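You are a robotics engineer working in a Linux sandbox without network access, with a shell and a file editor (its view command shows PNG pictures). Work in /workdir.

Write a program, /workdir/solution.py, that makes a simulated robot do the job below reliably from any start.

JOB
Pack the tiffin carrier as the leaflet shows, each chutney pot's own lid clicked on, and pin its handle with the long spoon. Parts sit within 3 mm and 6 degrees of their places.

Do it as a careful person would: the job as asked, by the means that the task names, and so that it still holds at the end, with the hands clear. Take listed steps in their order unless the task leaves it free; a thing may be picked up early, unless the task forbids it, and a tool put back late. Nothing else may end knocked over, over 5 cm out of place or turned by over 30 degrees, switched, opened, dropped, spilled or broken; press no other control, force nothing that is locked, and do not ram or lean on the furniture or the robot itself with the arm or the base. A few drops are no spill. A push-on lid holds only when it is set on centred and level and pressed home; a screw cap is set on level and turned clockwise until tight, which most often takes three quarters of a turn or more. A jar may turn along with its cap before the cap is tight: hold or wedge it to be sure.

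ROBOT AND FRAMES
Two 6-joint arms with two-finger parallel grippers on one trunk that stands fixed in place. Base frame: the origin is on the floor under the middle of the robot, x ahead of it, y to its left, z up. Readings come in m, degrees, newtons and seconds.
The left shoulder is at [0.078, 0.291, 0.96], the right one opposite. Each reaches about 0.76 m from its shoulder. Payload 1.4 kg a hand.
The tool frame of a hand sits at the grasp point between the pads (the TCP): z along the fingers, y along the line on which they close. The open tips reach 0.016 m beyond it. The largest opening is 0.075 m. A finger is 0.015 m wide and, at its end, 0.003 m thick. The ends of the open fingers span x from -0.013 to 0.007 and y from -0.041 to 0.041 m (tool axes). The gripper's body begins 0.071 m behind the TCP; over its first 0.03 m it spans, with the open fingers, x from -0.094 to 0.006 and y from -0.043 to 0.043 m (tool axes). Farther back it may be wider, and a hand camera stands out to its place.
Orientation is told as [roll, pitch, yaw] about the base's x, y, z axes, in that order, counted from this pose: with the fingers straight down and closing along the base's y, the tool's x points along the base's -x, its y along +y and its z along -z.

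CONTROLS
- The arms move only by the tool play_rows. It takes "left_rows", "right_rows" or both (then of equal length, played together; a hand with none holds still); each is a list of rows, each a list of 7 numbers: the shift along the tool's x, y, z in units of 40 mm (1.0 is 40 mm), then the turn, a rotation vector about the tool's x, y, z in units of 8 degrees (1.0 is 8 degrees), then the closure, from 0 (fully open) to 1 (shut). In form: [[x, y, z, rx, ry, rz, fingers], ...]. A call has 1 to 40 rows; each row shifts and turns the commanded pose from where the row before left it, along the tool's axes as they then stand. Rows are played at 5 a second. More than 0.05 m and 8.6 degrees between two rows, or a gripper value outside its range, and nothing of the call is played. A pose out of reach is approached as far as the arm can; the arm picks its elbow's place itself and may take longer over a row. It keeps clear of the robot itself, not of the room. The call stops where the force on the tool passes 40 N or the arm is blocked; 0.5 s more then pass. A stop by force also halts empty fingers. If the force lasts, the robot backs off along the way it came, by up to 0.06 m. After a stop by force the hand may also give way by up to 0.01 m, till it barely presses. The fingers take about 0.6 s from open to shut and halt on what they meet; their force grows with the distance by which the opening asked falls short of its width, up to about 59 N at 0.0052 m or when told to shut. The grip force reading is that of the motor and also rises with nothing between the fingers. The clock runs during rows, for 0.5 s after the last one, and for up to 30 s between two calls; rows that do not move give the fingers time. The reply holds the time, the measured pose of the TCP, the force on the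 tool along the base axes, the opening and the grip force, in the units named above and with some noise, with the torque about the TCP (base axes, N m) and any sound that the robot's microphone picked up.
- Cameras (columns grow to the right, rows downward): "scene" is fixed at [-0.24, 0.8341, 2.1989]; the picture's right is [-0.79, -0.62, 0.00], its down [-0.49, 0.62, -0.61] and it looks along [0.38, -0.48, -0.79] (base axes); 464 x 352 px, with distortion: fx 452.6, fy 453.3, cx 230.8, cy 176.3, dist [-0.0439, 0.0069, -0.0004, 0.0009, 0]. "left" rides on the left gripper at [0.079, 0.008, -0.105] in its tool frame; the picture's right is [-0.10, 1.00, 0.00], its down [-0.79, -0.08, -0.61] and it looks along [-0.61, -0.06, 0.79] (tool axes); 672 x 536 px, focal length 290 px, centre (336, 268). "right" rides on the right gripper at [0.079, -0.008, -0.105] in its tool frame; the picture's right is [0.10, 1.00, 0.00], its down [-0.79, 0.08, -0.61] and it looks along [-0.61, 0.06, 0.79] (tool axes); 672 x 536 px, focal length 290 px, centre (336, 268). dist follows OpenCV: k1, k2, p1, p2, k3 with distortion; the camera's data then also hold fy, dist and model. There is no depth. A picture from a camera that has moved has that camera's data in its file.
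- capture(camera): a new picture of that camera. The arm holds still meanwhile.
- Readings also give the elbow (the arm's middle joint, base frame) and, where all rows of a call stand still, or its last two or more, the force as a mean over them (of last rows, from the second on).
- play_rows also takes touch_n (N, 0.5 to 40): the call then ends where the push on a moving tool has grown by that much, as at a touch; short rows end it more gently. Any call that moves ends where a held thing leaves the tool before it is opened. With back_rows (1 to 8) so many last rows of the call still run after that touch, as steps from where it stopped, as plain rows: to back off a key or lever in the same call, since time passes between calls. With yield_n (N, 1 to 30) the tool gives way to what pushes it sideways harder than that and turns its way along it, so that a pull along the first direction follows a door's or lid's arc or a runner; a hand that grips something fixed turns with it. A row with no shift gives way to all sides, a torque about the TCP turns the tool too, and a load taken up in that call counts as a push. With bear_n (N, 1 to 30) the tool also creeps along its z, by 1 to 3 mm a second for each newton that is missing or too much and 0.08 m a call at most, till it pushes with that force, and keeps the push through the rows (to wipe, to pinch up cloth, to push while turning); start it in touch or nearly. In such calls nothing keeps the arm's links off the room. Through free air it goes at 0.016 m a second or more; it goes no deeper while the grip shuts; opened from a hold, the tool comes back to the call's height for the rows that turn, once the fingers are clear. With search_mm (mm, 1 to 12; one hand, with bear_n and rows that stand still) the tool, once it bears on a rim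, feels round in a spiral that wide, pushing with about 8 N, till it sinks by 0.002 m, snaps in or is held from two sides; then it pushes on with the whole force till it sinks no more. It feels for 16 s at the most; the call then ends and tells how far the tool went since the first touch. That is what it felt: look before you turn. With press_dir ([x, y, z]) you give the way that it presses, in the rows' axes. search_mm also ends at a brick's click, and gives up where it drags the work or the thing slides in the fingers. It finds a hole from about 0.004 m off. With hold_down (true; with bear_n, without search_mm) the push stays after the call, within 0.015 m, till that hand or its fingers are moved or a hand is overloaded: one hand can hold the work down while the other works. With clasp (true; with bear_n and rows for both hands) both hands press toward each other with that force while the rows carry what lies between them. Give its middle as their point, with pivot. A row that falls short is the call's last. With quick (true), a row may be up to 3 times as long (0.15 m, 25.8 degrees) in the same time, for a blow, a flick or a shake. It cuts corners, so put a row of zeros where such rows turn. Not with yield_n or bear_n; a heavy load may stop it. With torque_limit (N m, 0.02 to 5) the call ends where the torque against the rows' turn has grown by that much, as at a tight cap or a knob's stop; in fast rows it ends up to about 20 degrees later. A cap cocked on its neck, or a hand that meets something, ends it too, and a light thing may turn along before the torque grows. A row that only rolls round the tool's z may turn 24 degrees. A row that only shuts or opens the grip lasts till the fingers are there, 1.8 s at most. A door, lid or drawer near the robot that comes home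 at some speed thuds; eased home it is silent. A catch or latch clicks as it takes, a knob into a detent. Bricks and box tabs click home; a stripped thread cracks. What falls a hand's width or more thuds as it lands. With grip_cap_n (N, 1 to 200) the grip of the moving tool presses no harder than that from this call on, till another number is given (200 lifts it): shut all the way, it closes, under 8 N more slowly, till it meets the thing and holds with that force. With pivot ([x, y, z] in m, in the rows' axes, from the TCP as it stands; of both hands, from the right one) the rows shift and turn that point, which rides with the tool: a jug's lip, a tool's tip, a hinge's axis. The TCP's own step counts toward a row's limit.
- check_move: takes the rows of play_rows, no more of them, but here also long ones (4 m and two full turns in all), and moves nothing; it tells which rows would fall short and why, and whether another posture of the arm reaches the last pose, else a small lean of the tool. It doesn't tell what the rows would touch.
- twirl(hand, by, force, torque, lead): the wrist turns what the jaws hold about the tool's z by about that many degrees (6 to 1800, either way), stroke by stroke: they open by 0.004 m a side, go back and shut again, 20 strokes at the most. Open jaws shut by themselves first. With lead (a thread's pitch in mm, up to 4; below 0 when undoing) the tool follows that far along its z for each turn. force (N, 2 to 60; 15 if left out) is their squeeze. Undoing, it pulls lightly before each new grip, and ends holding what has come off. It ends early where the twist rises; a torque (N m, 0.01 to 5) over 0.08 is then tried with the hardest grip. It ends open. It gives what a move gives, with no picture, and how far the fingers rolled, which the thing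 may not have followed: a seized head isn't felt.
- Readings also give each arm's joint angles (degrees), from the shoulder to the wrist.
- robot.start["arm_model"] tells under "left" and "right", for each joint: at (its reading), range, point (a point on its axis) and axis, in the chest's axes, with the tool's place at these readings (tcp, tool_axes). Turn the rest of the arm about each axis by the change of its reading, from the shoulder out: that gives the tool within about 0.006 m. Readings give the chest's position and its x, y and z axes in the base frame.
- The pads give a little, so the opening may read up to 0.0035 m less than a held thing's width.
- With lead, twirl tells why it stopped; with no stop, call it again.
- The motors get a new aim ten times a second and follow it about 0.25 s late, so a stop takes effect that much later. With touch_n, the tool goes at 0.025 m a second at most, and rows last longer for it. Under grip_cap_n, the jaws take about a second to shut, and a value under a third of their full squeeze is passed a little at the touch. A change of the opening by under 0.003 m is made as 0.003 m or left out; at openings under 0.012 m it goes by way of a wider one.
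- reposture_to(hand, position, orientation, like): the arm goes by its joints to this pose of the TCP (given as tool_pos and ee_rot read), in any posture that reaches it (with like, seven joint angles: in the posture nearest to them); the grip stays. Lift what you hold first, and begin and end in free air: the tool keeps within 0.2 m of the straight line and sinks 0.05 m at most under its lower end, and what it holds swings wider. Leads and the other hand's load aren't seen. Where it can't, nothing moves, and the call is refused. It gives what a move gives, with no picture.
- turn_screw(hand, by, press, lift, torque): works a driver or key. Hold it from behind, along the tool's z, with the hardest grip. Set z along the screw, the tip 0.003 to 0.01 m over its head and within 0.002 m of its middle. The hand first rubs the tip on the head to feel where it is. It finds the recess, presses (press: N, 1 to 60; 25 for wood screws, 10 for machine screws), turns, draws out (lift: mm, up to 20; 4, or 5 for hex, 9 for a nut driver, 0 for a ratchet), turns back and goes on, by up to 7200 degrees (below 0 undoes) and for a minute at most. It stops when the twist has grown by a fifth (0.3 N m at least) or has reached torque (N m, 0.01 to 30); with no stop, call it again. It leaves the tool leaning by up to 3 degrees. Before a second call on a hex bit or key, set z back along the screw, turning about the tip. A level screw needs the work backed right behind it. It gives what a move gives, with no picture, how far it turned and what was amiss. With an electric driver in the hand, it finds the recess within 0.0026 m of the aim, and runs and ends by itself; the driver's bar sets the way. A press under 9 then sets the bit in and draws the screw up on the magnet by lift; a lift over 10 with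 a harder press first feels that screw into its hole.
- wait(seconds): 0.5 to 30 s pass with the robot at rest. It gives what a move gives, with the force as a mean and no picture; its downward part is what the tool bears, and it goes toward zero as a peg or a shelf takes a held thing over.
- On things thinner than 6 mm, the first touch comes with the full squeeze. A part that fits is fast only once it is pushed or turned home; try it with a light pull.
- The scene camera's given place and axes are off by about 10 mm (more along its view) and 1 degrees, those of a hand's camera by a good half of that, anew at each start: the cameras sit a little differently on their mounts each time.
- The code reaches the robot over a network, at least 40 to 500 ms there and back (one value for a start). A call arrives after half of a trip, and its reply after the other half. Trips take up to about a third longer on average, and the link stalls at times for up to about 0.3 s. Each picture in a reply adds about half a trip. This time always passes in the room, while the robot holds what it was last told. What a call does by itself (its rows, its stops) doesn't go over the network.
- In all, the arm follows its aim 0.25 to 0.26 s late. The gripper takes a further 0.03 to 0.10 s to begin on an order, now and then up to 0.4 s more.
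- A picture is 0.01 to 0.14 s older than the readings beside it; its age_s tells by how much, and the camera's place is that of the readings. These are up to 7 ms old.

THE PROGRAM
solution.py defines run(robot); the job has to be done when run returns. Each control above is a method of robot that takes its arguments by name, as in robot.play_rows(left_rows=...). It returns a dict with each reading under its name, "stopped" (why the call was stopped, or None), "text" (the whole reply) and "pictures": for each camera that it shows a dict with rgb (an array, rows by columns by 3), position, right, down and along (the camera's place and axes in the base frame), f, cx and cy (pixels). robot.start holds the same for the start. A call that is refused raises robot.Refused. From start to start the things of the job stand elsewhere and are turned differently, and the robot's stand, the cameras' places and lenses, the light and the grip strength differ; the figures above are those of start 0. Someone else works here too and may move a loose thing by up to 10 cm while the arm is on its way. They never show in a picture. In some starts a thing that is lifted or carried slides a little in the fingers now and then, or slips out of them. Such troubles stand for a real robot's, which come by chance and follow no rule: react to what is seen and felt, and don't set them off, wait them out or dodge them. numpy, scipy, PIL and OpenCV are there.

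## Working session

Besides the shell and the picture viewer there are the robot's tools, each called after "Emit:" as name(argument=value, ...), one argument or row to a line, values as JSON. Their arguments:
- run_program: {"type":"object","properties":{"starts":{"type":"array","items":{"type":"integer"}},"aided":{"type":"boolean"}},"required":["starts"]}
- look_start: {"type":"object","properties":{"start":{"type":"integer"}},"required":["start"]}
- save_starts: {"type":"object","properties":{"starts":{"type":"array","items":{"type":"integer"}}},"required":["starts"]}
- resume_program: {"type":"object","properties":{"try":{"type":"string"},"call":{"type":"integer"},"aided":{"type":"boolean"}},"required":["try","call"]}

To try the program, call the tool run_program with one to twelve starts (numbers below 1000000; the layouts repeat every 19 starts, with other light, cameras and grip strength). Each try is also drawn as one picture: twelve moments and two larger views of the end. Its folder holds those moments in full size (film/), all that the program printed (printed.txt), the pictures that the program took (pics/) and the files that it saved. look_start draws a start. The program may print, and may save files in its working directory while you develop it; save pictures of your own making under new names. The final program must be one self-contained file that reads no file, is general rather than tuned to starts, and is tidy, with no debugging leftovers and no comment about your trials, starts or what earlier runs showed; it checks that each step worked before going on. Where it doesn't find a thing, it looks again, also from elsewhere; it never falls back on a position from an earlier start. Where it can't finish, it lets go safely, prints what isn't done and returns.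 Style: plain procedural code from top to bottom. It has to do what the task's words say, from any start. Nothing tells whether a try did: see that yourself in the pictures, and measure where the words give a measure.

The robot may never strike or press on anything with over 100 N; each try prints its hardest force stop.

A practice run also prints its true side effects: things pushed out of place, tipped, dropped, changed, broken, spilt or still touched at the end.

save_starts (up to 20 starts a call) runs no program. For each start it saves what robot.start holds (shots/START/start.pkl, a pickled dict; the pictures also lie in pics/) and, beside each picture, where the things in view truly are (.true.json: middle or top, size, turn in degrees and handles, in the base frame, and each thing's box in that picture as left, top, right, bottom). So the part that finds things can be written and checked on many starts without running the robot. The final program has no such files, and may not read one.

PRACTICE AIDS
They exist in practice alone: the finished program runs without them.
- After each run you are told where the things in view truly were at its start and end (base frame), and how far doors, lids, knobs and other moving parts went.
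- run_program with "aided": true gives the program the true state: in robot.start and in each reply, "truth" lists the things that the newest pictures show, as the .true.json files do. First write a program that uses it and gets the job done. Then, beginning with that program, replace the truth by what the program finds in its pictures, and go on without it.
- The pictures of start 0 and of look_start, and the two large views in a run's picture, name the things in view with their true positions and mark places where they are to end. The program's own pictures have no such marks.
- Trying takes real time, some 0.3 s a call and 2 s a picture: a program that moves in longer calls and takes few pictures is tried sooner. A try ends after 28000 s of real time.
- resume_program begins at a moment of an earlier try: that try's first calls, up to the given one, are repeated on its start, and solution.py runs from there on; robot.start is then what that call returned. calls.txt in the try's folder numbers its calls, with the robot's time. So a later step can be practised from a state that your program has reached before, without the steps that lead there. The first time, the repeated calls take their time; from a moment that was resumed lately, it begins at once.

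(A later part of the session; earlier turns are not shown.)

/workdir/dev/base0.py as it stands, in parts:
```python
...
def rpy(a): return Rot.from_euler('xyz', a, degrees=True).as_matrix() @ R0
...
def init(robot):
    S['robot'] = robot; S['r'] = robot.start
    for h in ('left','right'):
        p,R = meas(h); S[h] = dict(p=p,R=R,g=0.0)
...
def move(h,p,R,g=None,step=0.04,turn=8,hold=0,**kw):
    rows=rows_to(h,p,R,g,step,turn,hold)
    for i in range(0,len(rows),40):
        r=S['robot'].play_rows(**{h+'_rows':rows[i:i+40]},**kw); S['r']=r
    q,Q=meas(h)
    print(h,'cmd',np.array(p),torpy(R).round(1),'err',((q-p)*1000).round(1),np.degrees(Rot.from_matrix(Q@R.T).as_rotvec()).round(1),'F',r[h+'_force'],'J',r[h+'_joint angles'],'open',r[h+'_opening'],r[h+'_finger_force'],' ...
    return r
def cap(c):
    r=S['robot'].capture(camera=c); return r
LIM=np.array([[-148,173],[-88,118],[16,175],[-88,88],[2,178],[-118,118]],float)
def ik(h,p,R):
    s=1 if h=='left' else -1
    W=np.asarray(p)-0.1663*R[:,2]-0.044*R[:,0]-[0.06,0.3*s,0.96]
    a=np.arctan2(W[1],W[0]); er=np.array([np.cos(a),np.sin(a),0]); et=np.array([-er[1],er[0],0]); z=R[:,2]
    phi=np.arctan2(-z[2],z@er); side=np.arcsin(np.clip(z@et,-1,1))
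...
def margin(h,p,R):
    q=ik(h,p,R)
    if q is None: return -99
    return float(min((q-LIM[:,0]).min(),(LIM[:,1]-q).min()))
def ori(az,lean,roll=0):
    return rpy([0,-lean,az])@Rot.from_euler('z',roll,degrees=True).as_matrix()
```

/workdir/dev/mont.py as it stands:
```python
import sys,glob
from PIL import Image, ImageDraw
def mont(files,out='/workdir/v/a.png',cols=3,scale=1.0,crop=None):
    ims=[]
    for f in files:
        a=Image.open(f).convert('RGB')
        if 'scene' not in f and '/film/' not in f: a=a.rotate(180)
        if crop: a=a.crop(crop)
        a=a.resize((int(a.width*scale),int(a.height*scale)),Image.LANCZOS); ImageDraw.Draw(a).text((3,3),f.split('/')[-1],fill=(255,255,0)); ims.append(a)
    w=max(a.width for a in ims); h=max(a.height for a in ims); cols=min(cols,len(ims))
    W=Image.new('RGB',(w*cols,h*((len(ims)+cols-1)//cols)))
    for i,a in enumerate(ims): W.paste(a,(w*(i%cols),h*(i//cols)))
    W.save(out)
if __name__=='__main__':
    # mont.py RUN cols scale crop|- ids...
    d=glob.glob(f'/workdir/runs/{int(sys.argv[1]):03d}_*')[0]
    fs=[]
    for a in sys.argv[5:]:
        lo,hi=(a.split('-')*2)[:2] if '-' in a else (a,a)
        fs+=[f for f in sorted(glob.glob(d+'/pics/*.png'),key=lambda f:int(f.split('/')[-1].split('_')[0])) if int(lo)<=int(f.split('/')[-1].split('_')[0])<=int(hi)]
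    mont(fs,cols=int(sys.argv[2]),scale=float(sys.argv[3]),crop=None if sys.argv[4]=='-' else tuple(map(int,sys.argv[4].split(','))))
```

View /workdir/v/a.png

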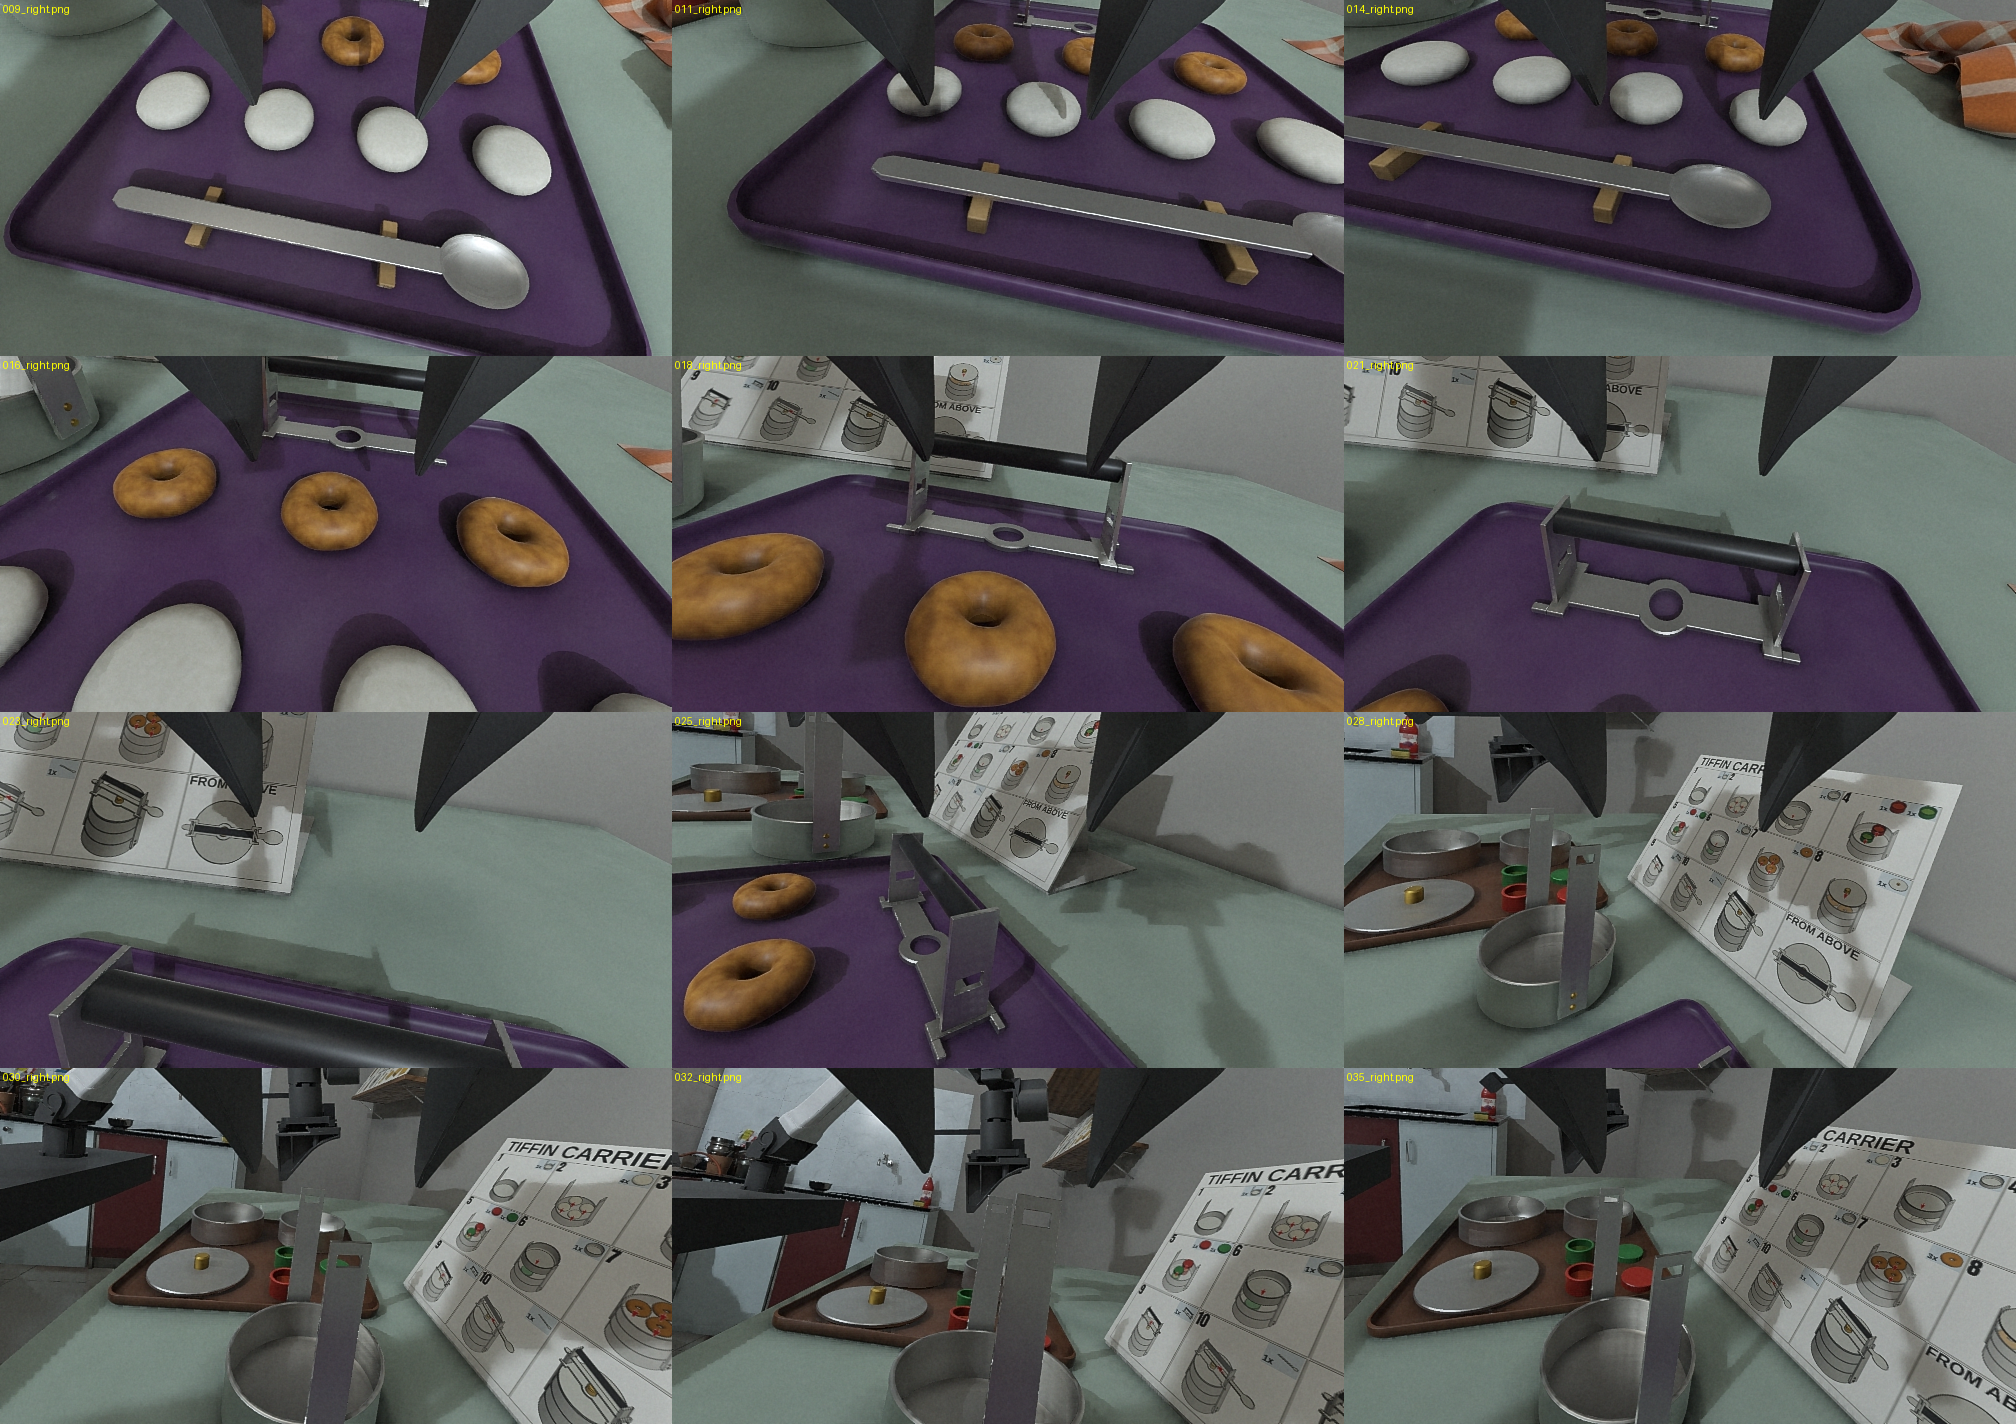

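```bash
cd /workdir; python3 dev/mont.py 4 3 1 0,180,672,536 67-79; cp v/a.png v/b.png; cat > dev/leaf.py <<'E'
import cv2, numpy as np
d='/workdir/runs/004_start15/pics/'
ref=cv2.imread(d+'037_right.png')[::-1,::-1].copy()
cv2.imwrite('/workdir/v/ref.png',ref)
E
python3 dev/leaf.py; python3 dev/mont.py 4 4 0.7 0,100,672,536 37-62
```

```text
(no output)
```

View /workdir/v/a.png

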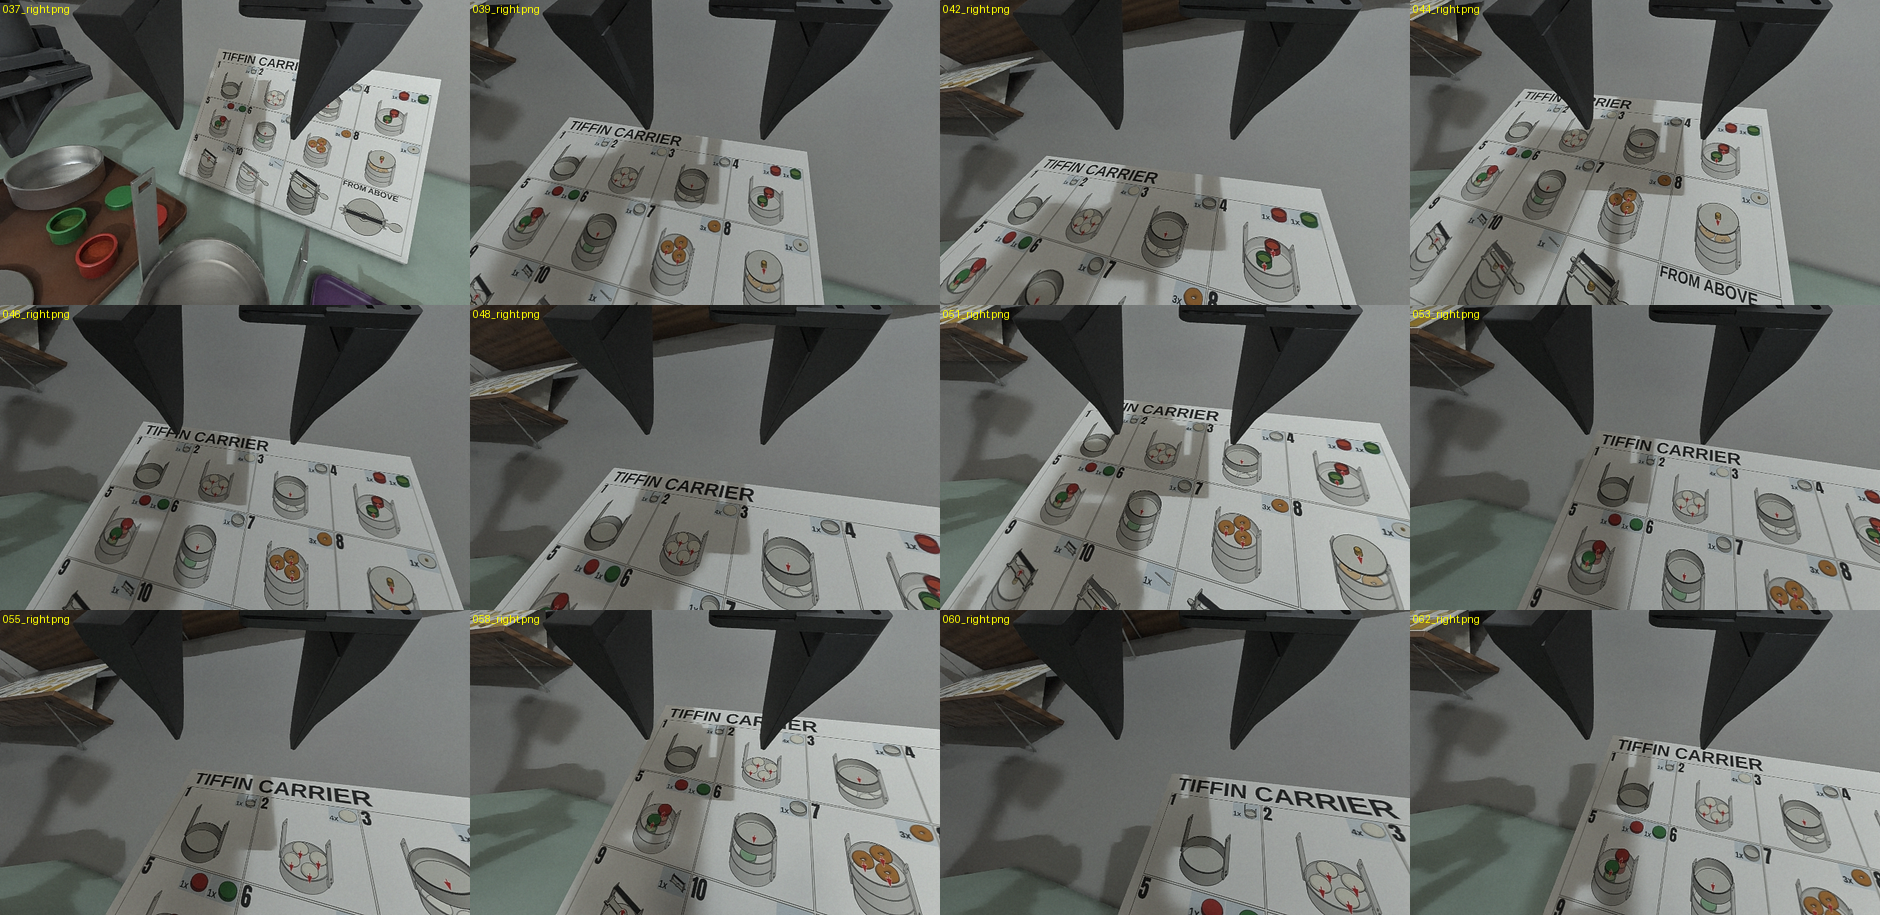

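View /workdir/v/b.png

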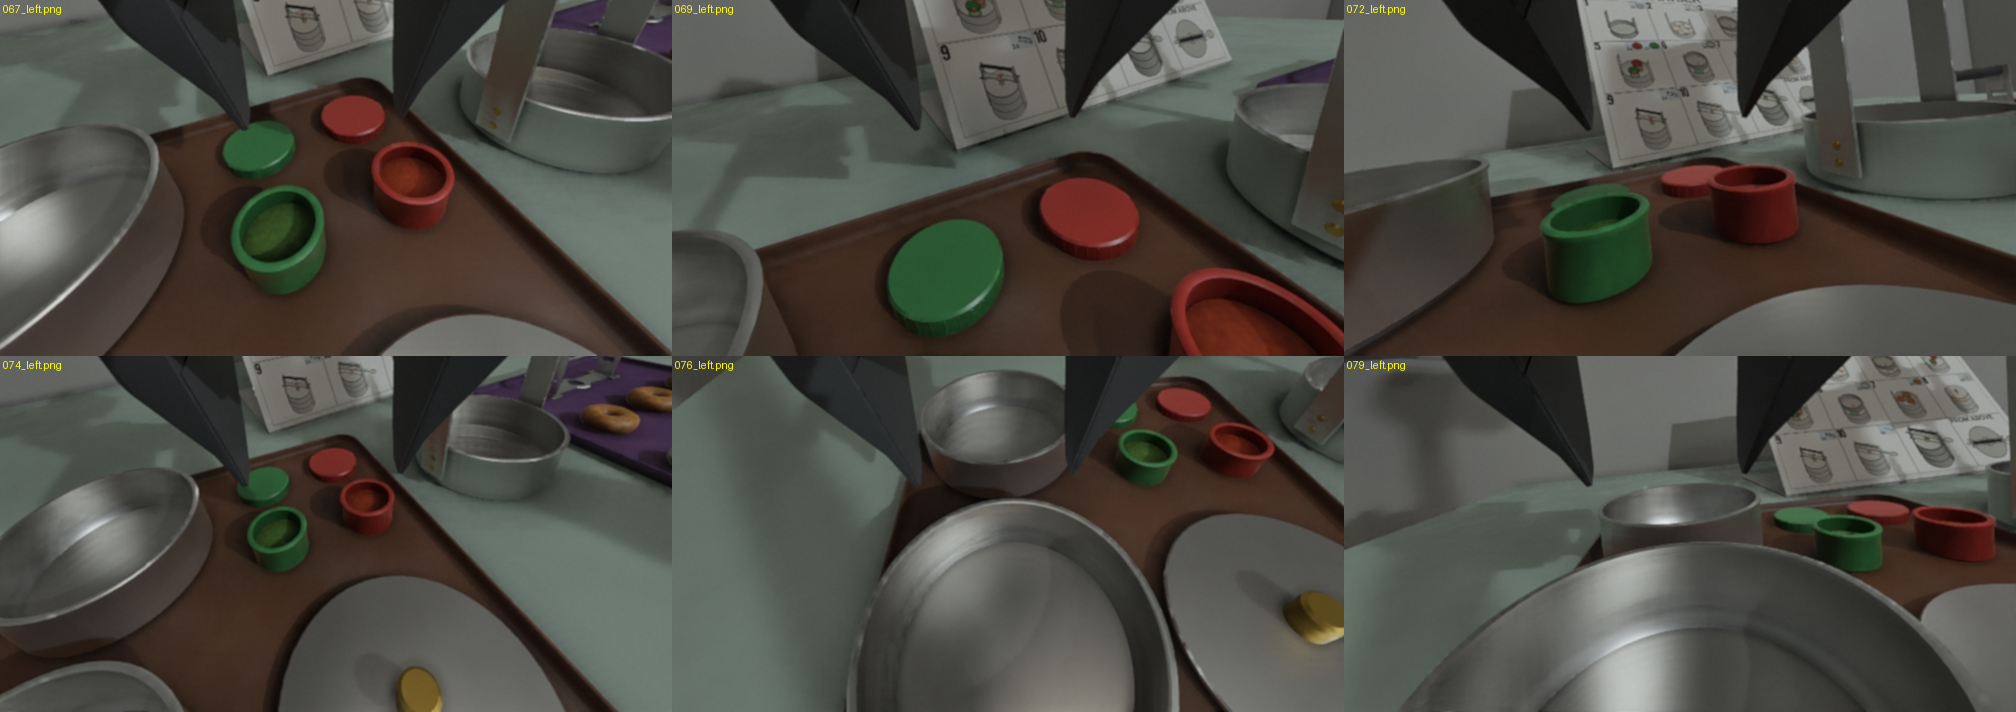

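```bash
cd /workdir; cat > dev/leaf.py <<'E'
import cv2, numpy as np, glob
d='/workdir/runs/004_start15/pics/'
L=lambda n: cv2.imread(d+f'{n:03d}_right.png')[::-1,::-1].copy()
ref=L(37)
C=np.array([[219,49],[441,79],[408,263],[179,174]])/0.7+[0,100]
K=np.array([[289.9,0,335.5],[0,289.9,267.5],[0,0,1]])
H=cv2.getPerspectiveTransform(np.float32([[0,0],[1,0],[1,1],[0,1]]),np.float32(C)); M=np.linalg.inv(K)@H
asp=np.linalg.norm(M[:,0])/np.linalg.norm(M[:,1]); print('aspect',asp, M[:,0]@M[:,1]/np.linalg.norm(M[:,0])/np.linalg.norm(M[:,1]))
W=800;Hh=int(W/asp)
H0=cv2.getPerspectiveTransform(np.float32(C),np.float32([[0,0],[W,0],[W,Hh],[0,Hh]]))
R=cv2.warpPerspective(ref,H0,(W,Hh),flags=cv2.INTER_CUBIC)
sift=cv2.SIFT_create(contrastThreshold=0.02); bf=cv2.BFMatcher()
def hom(a,b):
    k1,d1=sift.detectAndCompute(a,None);k2,d2=sift.detectAndCompute(b,None)
    m=[x for x,y in bf.knnMatch(d1,d2,k=2) if x.distance<0.8*y.distance]
    H,i=cv2.findHomography(np.float32([k1[x.queryIdx].pt for x in m]),np.float32([k2[x.trainIdx].pt for x in m]),cv2.RANSAC,2.5); return H,i.sum()
def hp(a):
    g=cv2.cvtColor(a,cv2.COLOR_BGR2GRAY).astype(np.float32)+1; return cv2.GaussianBlur(g/(cv2.GaussianBlur(cv2.dilate(g,np.ones((9,9))),(0,0),5)),(0,0),1)
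S=4; acc=np.zeros((Hh*S,W*S,3),np.float32); wt=np.zeros((Hh*S,W*S),np.float32)
for n in (37,39,42,44,46,48,51,53,55,58,60,62,35,23):
    a=L(n); H,k=hom(a,R); b=cv2.warpPerspective(a,H,(W,Hh),flags=cv2.INTER_CUBIC); H2,k2=hom(b,R); H=H2@H
    m=np.ones(a.shape[:2],np.uint8); m[:4]=0;m[-4:]=0;m[:,:4]=0;m[:,-4:]=0
    cv2.fillPoly(m,[np.int32([[60,0],[640,0],[640,140],[425,308],[405,308],[425,160],[272,160],[272,295],[245,295],[70,140]])],0)
    b=cv2.warpPerspective(a,H,(W,Hh),flags=cv2.INTER_CUBIC); mb=cv2.erode(cv2.warpPerspective(m,H,(W,Hh)),np.ones((21,21)))
    if n==37: m0=mb
    try:
        _,E=cv2.findTransformECC(hp(R),hp(b),np.eye(3,dtype=np.float32),cv2.MOTION_HOMOGRAPHY,(3,60,1e-6),mb*m0,1); H=np.linalg.inv(E)@H
    except Exception as e: print('ecc fail')
    M=np.linalg.inv(K)@np.linalg.inv(H); print(n,k,k2,'px aspect',np.linalg.norm(M[:,0])/np.linalg.norm(M[:,1]), M[:,0]@M[:,1]/np.linalg.norm(M[:,0])/np.linalg.norm(M[:,1]))
    Hs=np.diag([S,S,1.])@H; b=cv2.warpPerspective(a,Hs,(W*S,Hh*S),flags=cv2.INTER_LANCZOS4).astype(np.float32)
    Hi=np.linalg.inv(Hs); yy,xx=np.mgrid[:Hh*S,:W*S].astype(np.float32); J=np.abs(np.linalg.det(Hi)/(Hi[2,0]*xx+Hi[2,1]*yy+Hi[2,2])**3).astype(np.float32)
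    w=cv2.warpPerspective(cv2.GaussianBlur(cv2.erode(m,np.ones((5,5))).astype(np.float32),(5,5),0),Hs,(W*S,Hh*S))*(J*20)**2
    acc+=b*w[...,None]; wt+=w
out=np.clip(acc/(wt[...,None]+1e-9)*1.5,0,255).astype(np.uint8); cv2.imwrite('/workdir/v/leaflet.png',out)
cv2.imwrite('/workdir/v/a.png',cv2.resize(out,None,fx=0.6,fy=0.6,interpolation=cv2.INTER_AREA))
E
python3 dev/leaf.py
```

```text
aspect 1.400287508189518 -0.0032343164056384288
37 240 4379 px aspect 0.999451217590832 -0.0032081906488778946
39 76 314 px aspect 0.9990445169770942 -0.0027608616333834974
42 21 133 px aspect 0.9989376091481146 -0.0027978585863854873
44 67 285 px aspect 0.9988423560752748 -0.003185391630880903
46 73 271 px aspect 0.9996250241895347 -0.0033075855055588648
48 34 115 px aspect 0.998769262448886 -0.0018821343446244162
51 63 232 px aspect 0.99922736801929 -0.003202190931258422
53 78 169 px aspect 1.000079000563671 -0.003535918608905317
55 41 77 px aspect 0.998905032018067 -0.0029613215608033164
58 56 149 px aspect 0.9998960796696017 -0.003735662372157109
60 14 56 px aspect 1.0001396934889566 -0.004447511018240911
62 64 139 px aspect 1.0000743808313224 -0.0036719525670840143
35 43 321 px aspect 0.9987670073411119 -0.003064791275431718
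23 64 259 px aspect 0.9984041621716353 -0.0025843802320540733/workdir/dev/leaf.py:32: RuntimeWarning: overflow encountered in square
  w=cv2.warpPerspective(cv2.GaussianBlur(cv2.erode(m,np.ones((5,5))).astype(np.float32),(5,5),0),Hs,(W*S,Hh*S))*(J*20)**2
/workdir/dev/leaf.py:32: RuntimeWarning: invalid value encountered in multiply
  w=cv2.warpPerspective(cv2.GaussianBlur(cv2.erode(m,np.ones((5,5))).astype(np.float32),(5,5),0),Hs,(W*S,Hh*S))*(J*20)**2
/workdir/dev/leaf.py:34: RuntimeWarning: invalid value encountered in cast
  out=np.clip(acc/(wt[...,None]+1e-9)*1.5,0,255).astype(np.uint8); cv2.imwrite('/workdir/v/leaflet.png',out)
```

View /workdir/v/a.png

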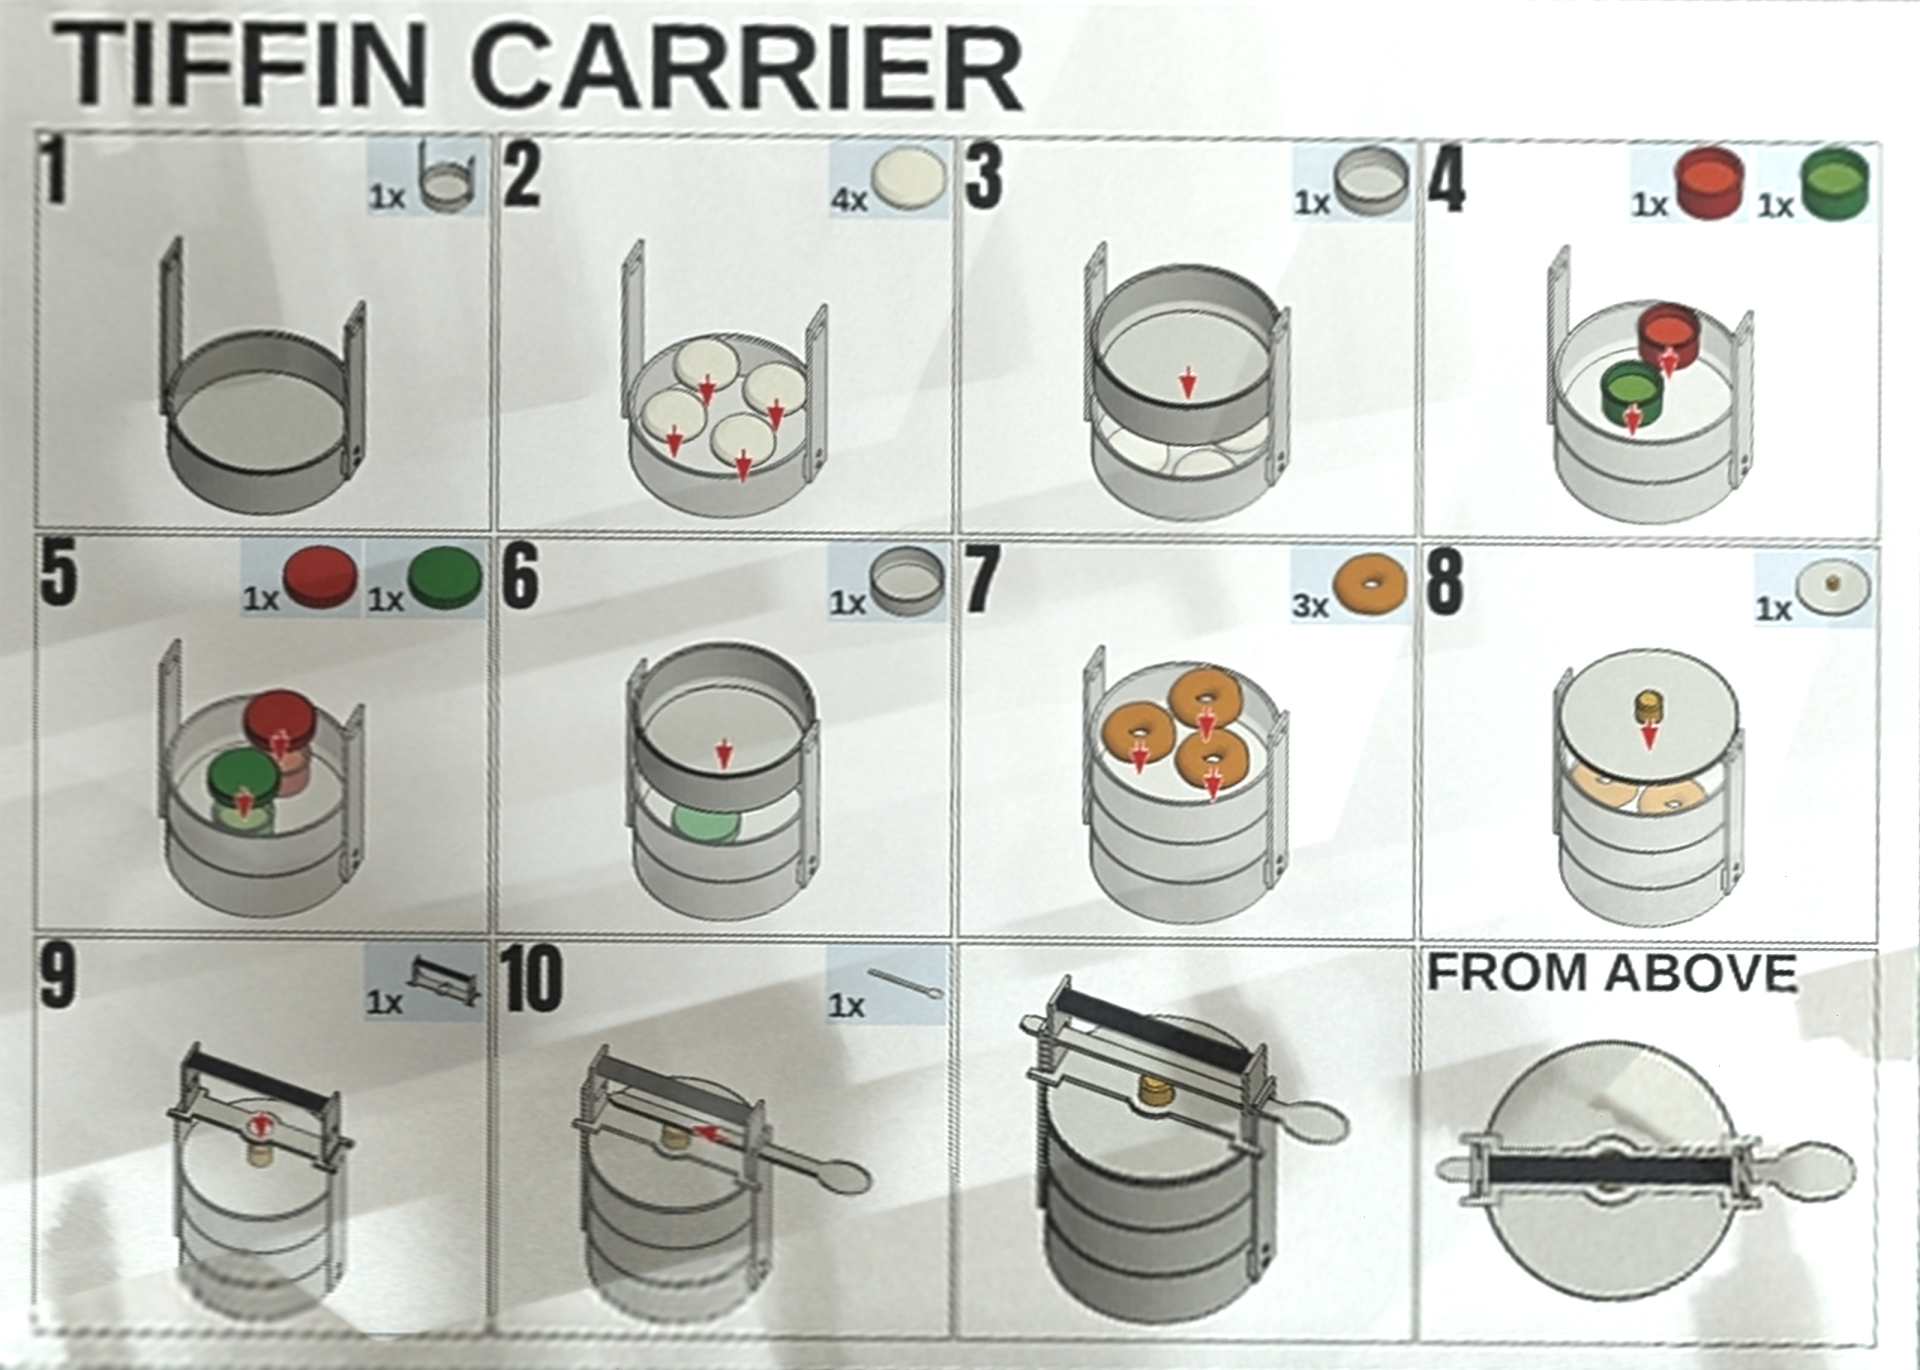

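```bash
cd /workdir
cd dev; python3 - <<'E'
s=open('base0.py').read()
s=s.replace("""    r=S['robot'].capture(camera=c); return r""","""    r=S['robot'].capture(camera=c)
    pic=dict(r['pictures'][c]); pic['hand']=c; pic['read']={k:v for k,v in S['r'].items() if k not in('pictures','text','truth')}; pic['truth']=r.get('truth')
    pic['rgb']=cv2.imencode('.png',pic['rgb'])[1]
    S['n']=S.get('n',0)+1
    pickle.dump(pic,open('c%03d.pkl'%S['n'],'wb'))
    return r""")
s=s.replace("    print(h,'cmd'","    log(h,'cmd'").replace("S = {}\n","S = {}\ndef log(*a): print(*a,file=open('log.txt','a'))\n")
open('base0.py','w').write(s)
E
cat > e3.py <<'E'
import time
def shot(h,p,az,lean,roll=0,g=None,side=0):
    R=rpy([side,-lean,az])@Rot.from_euler('z',roll,degrees=True).as_matrix(); m=margin(h,p,R)
    if m<3: print('SKIP',h,p,az,lean,m); return
    if S.get('robot'):
        move(h,p,R,g,hold=3); cap(h)
def run(robot):
    t0=time.time()
    if robot: init(robot)
    rng=np.random.default_rng(1)
    # fingers against the floor
    for g in (0,0.33,0.66,0.97,0):
        shot('right',[0.25,-0.36,0.95],0,-10,g=g)
    shot('left',[0.30,0.45,0.97],0,0)
    n=0
    while n<36:
        az=rng.uniform(-60,60); lean=rng.uniform(-15,35); side=rng.uniform(-15,15)
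        R=rpy([side,-lean,az]); d=rng.uniform(0.17,0.28)
        v=R@np.array([-0.33,0,0.94]); p=np.array([0.49,-0.28,0.75])+rng.uniform(-0.06,0.06,3)*[1,2,0]-v*d-R@np.array([0.079,0,-0.105])
        if p[2]<0.835 or p[1]>-0.17 or margin('right',p,R)<12: continue
        n+=1; shot('right',p,az,lean,side=side)
    p=np.array([0.48,-0.28,0.84])
    for d in ([1,0,0],[-1,0,0],[0,1,0],[0,-1,0],[0,0,1],[0,0,-1]):
        if robot: move('right',p+0.02*np.array(d),ori(0,10))
        shot('right',p,0,10)
    for a in ((8,0,0),(-8,0,0),(0,8,0),(0,-8,0),(0,0,8),(0,0,-8)):
        if robot: move('right',p,rpy(np.array(a)+[0,-10,0]))
        shot('right',p,0,10)
    print('real',time.time()-t0)
if __name__=='__main__': run(None)
E
cat base0.py e3.py > ../solution.py; python3 ../solution.py
```

```text
real 0.009055137634277344
```

Emit:
run_program(
  starts=[1,5,11],
  aided=true,
)

```text
start 1: the program ran to its end; ended at 165 s after 120 calls; force stops 0; side effects: none; picture: runs/005_start1/film.png
truly, at the start (base frame, m): tiffin carrier middle [0.532, -0.016, 0.826], turned -95.0 degrees; idli middle [0.452, -0.166, 0.753], turned -90.0 degrees; idli middle [0.452, -0.242, 0.753], turned -90.0 degrees; idli middle [0.452, -0.318, 0.753], turned -90.0 degrees; idli middle [0.452, -0.394, 0.753], turned -90.0 degrees; steel tier middle [0.421, 0.347, 0.767], turned -90.0 degrees; steel tier middle [0.587, 0.346, 0.767], turned -90.0 degrees; mint chutney pot middle [0.545, 0.228, 0.757], turned -90.0 degrees; tomato chutney pot middle [0.544, 0.152, 0.757], turned -90.0 degrees; vada middle [0.538, -0.185, 0.754], turned -90.0 degrees; vada middle [0.538, -0.28, 0.754], turned -90.0 degrees; vada middle [0.538, -0.375, 0.754], turned -90.0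 degrees; tiffin lid middle [0.42, 0.191, 0.757], turned -90.0 degrees; carrying handle middle [0.63, -0.28, 0.777], turned -90.0 degrees; long tiffin spoon middle [0.385, -0.279, 0.754], turned -90.0 degrees; green pot lid middle [0.625, 0.228, 0.749], turned -90.0 degrees
truly, at the end (base frame, m): tiffin carrier middle [0.532, -0.016, 0.826], turned -95.0 degrees; idli middle [0.452, -0.166, 0.753], turned -90.0 degrees; idli middle [0.452, -0.242, 0.753], turned -90.0 degrees; idli middle [0.452, -0.318, 0.753], turned -90.0 degrees; idli middle [0.452, -0.394, 0.753], turned -90.0 degrees; steel tier middle [0.421, 0.347, 0.767], turned -90.0 degrees; steel tier middle [0.587, 0.346, 0.767], turned -90.0 degrees; mint chutney pot middle [0.545, 0.228, 0.757], turned -90.0 degrees; tomato chutney pot middle [0.544, 0.152, 0.757], turned -90.0 degrees; vada middle [0.538, -0.185, 0.754], turned -90.0 degrees; vada middle [0.538, -0.28, 0.754], turned -90.0 degrees; vada middle [0.538, -0.375, 0.754], turned -90.0 degrees; tiffin lid middle [0.42, 0.191, 0.757], turned -90.0 degrees; carrying handle middle [0.63, -0.28, 0.777], turned -90.0 degrees; long tiffin spoon middle [0.385, -0.279, 0.754], turned -90.0 degrees; green pot lid middle [0.625, 0.228, 0.749], turned -90.0 degrees
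real 148.48346781730652

start 5: the program ran to its end; ended at 153 s after 120 calls; force stops 0; side effects: none; picture: runs/005_start5/film.png
truly, at the start (base frame, m): tiffin carrier middle [0.563, 0.006, 0.826], turned -85.0 degrees; idli middle [0.452, -0.166, 0.753], turned -90.0 degrees; idli middle [0.452, -0.242, 0.753], turned -90.0 degrees; idli middle [0.452, -0.318, 0.753], turned -90.0 degrees; idli middle [0.452, -0.394, 0.753], turned -90.0 degrees; steel tier middle [0.434, 0.37, 0.767], turned -92.0 degrees; steel tier middle [0.6, 0.365, 0.767], turned -92.0 degrees; mint chutney pot middle [0.554, 0.248, 0.757], turned -92.0 degrees; tomato chutney pot middle [0.552, 0.172, 0.757], turned -92.0 degrees; vada middle [0.538, -0.185, 0.754], turned -90.0 degrees; vada middle [0.538, -0.28, 0.754], turned -90.0 degrees; vada middle [0.538, -0.375, 0.754], turned -90.0 degrees; tiffin lid middle [0.429, 0.214, 0.757], turned -92.0 degrees; carrying handle middle [0.63, -0.28, 0.777], turned -90.0 degrees; long tiffin spoon middle [0.385, -0.279, 0.754], turned -90.0 degrees; green pot lid middle [0.634, 0.246, 0.749], turned -92.0 degrees
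truly, at the end (base frame, m): tiffin carrier middle [0.563, 0.006, 0.826], turned -85.0 degrees; idli middle [0.452, -0.166, 0.753], turned -90.0 degrees; idli middle [0.452, -0.242, 0.753], turned -90.0 degrees; idli middle [0.452, -0.318, 0.753], turned -90.0 degrees; idli middle [0.452, -0.394, 0.753], turned -90.0 degrees; steel tier middle [0.434, 0.37, 0.767], turned -92.0 degrees; steel tier middle [0.6, 0.365, 0.767], turned -92.0 degrees; mint chutney pot middle [0.554, 0.248, 0.757], turned -92.0 degrees; tomato chutney pot middle [0.552, 0.172, 0.757], turned -92.0 degrees; vada middle [0.538, -0.185, 0.754], turned -90.0 degrees; vada middle [0.538, -0.28, 0.754], turned -90.0 degrees; vada middle [0.538, -0.375, 0.754], turned -90.0 degrees; tiffin lid middle [0.429, 0.214, 0.757], turned -92.0 degrees; carrying handle middle [0.63, -0.28, 0.777], turned -90.0 degrees; long tiffin spoon middle [0.385, -0.279, 0.754], turned -90.0 degrees; green pot lid middle [0.634, 0.246, 0.749], turned -92.0 degrees
real 144.74823451042175

start 11: the program ran to its end; ended at 172 s after 120 calls; force stops 0; side effects: none; picture: runs/005_start11/film.png
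truly, at the start (base frame, m): tiffin carrier middle [0.54, -0.027, 0.826], turned -87.0 degrees; idli middle [0.452, -0.166, 0.753], turned -90.0 degrees; idli middle [0.452, -0.242, 0.753], turned -90.0 degrees; idli middle [0.452, -0.318, 0.753], turned -90.0 degrees; idli middle [0.452, -0.394, 0.753], turned -90.0 degrees; steel tier middle [0.428, 0.381, 0.767], turned -92.0 degrees; steel tier middle [0.594, 0.374, 0.767], turned -92.0 degrees; mint chutney pot middle [0.547, 0.258, 0.757], turned -92.0 degrees; tomato chutney pot middle [0.543, 0.182, 0.757], turned -92.0 degrees; vada middle [0.538, -0.185, 0.754], turned -90.0 degrees; vada middle [0.538, -0.28, 0.754], turned -90.0 degrees; vada middle [0.538, -0.375, 0.754], turned -90.0 degrees; tiffin lid middle [0.421, 0.225, 0.757], turned -92.0 degrees; carrying handle middle [0.63, -0.28, 0.777], turned -90.0 degrees; long tiffin spoon middle [0.385, -0.279, 0.754], turned -90.0 degrees; green pot lid middle [0.627, 0.254, 0.749], turned -92.0 degrees
truly, at the end (base frame, m): tiffin carrier middle [0.54, -0.027, 0.826], turned -87.0 degrees; idli middle [0.452, -0.166, 0.753], turned -90.0 degrees; idli middle [0.452, -0.242, 0.753], turned -90.0 degrees; idli middle [0.452, -0.318, 0.753], turned -90.0 degrees; idli middle [0.452, -0.394, 0.753], turned -90.0 degrees; steel tier middle [0.428, 0.381, 0.767], turned -92.0 degrees; steel tier middle [0.594, 0.374, 0.767], turned -92.0 degrees; mint chutney pot middle [0.547, 0.258, 0.757], turned -92.0 degrees; tomato chutney pot middle [0.543, 0.182, 0.757], turned -92.0 degrees; vada middle [0.538, -0.185, 0.754], turned -90.0 degrees; vada middle [0.538, -0.28, 0.754], turned -90.0 degrees; vada middle [0.538, -0.375, 0.754], turned -90.0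 degrees; tiffin lid middle [0.421, 0.225, 0.757], turned -92.0 degrees; carrying handle middle [0.63, -0.28, 0.777], turned -90.0 degrees; long tiffin spoon middle [0.385, -0.279, 0.754], turned -90.0 degrees; green pot lid middle [0.627, 0.254, 0.749], turned -92.0 degrees
real 153.5953345298767
```

```bash
cd /workdir; ls runs; ls runs/005*/ | head -80 | tr '\n' ' '
```

```text
002_start1
003_start0
004_start15
005_start1
005_start11
005_start5
runs/005_start1/: c001.pkl c002.pkl c003.pkl c004.pkl c005.pkl c006.pkl c007.pkl c008.pkl c009.pkl c010.pkl c011.pkl c012.pkl c013.pkl c014.pkl c015.pkl c016.pkl c017.pkl c018.pkl c019.pkl c020.pkl c021.pkl c022.pkl c023.pkl c024.pkl c025.pkl c026.pkl c027.pkl c028.pkl c029.pkl c030.pkl c031.pkl c032.pkl c033.pkl c034.pkl c035.pkl c036.pkl c037.pkl c038.pkl c039.pkl c040.pkl c041.pkl c042.pkl c043.pkl c044.pkl c045.pkl c046.pkl c047.pkl c048.pkl c049.pkl c050.pkl c051.pkl c052.pkl c053.pkl c054.pkl calls.txt film film.png log.txt pics printed.txt solution.py  runs/005_start11/: c001.pkl c002.pkl c003.pkl c004.pkl c005.pkl c006.pkl c007.pkl c008.pkl c009.pkl c010.pkl c011.pkl c012.pkl c013.pkl c014.pkl c015.pkl c016.pkl 
```

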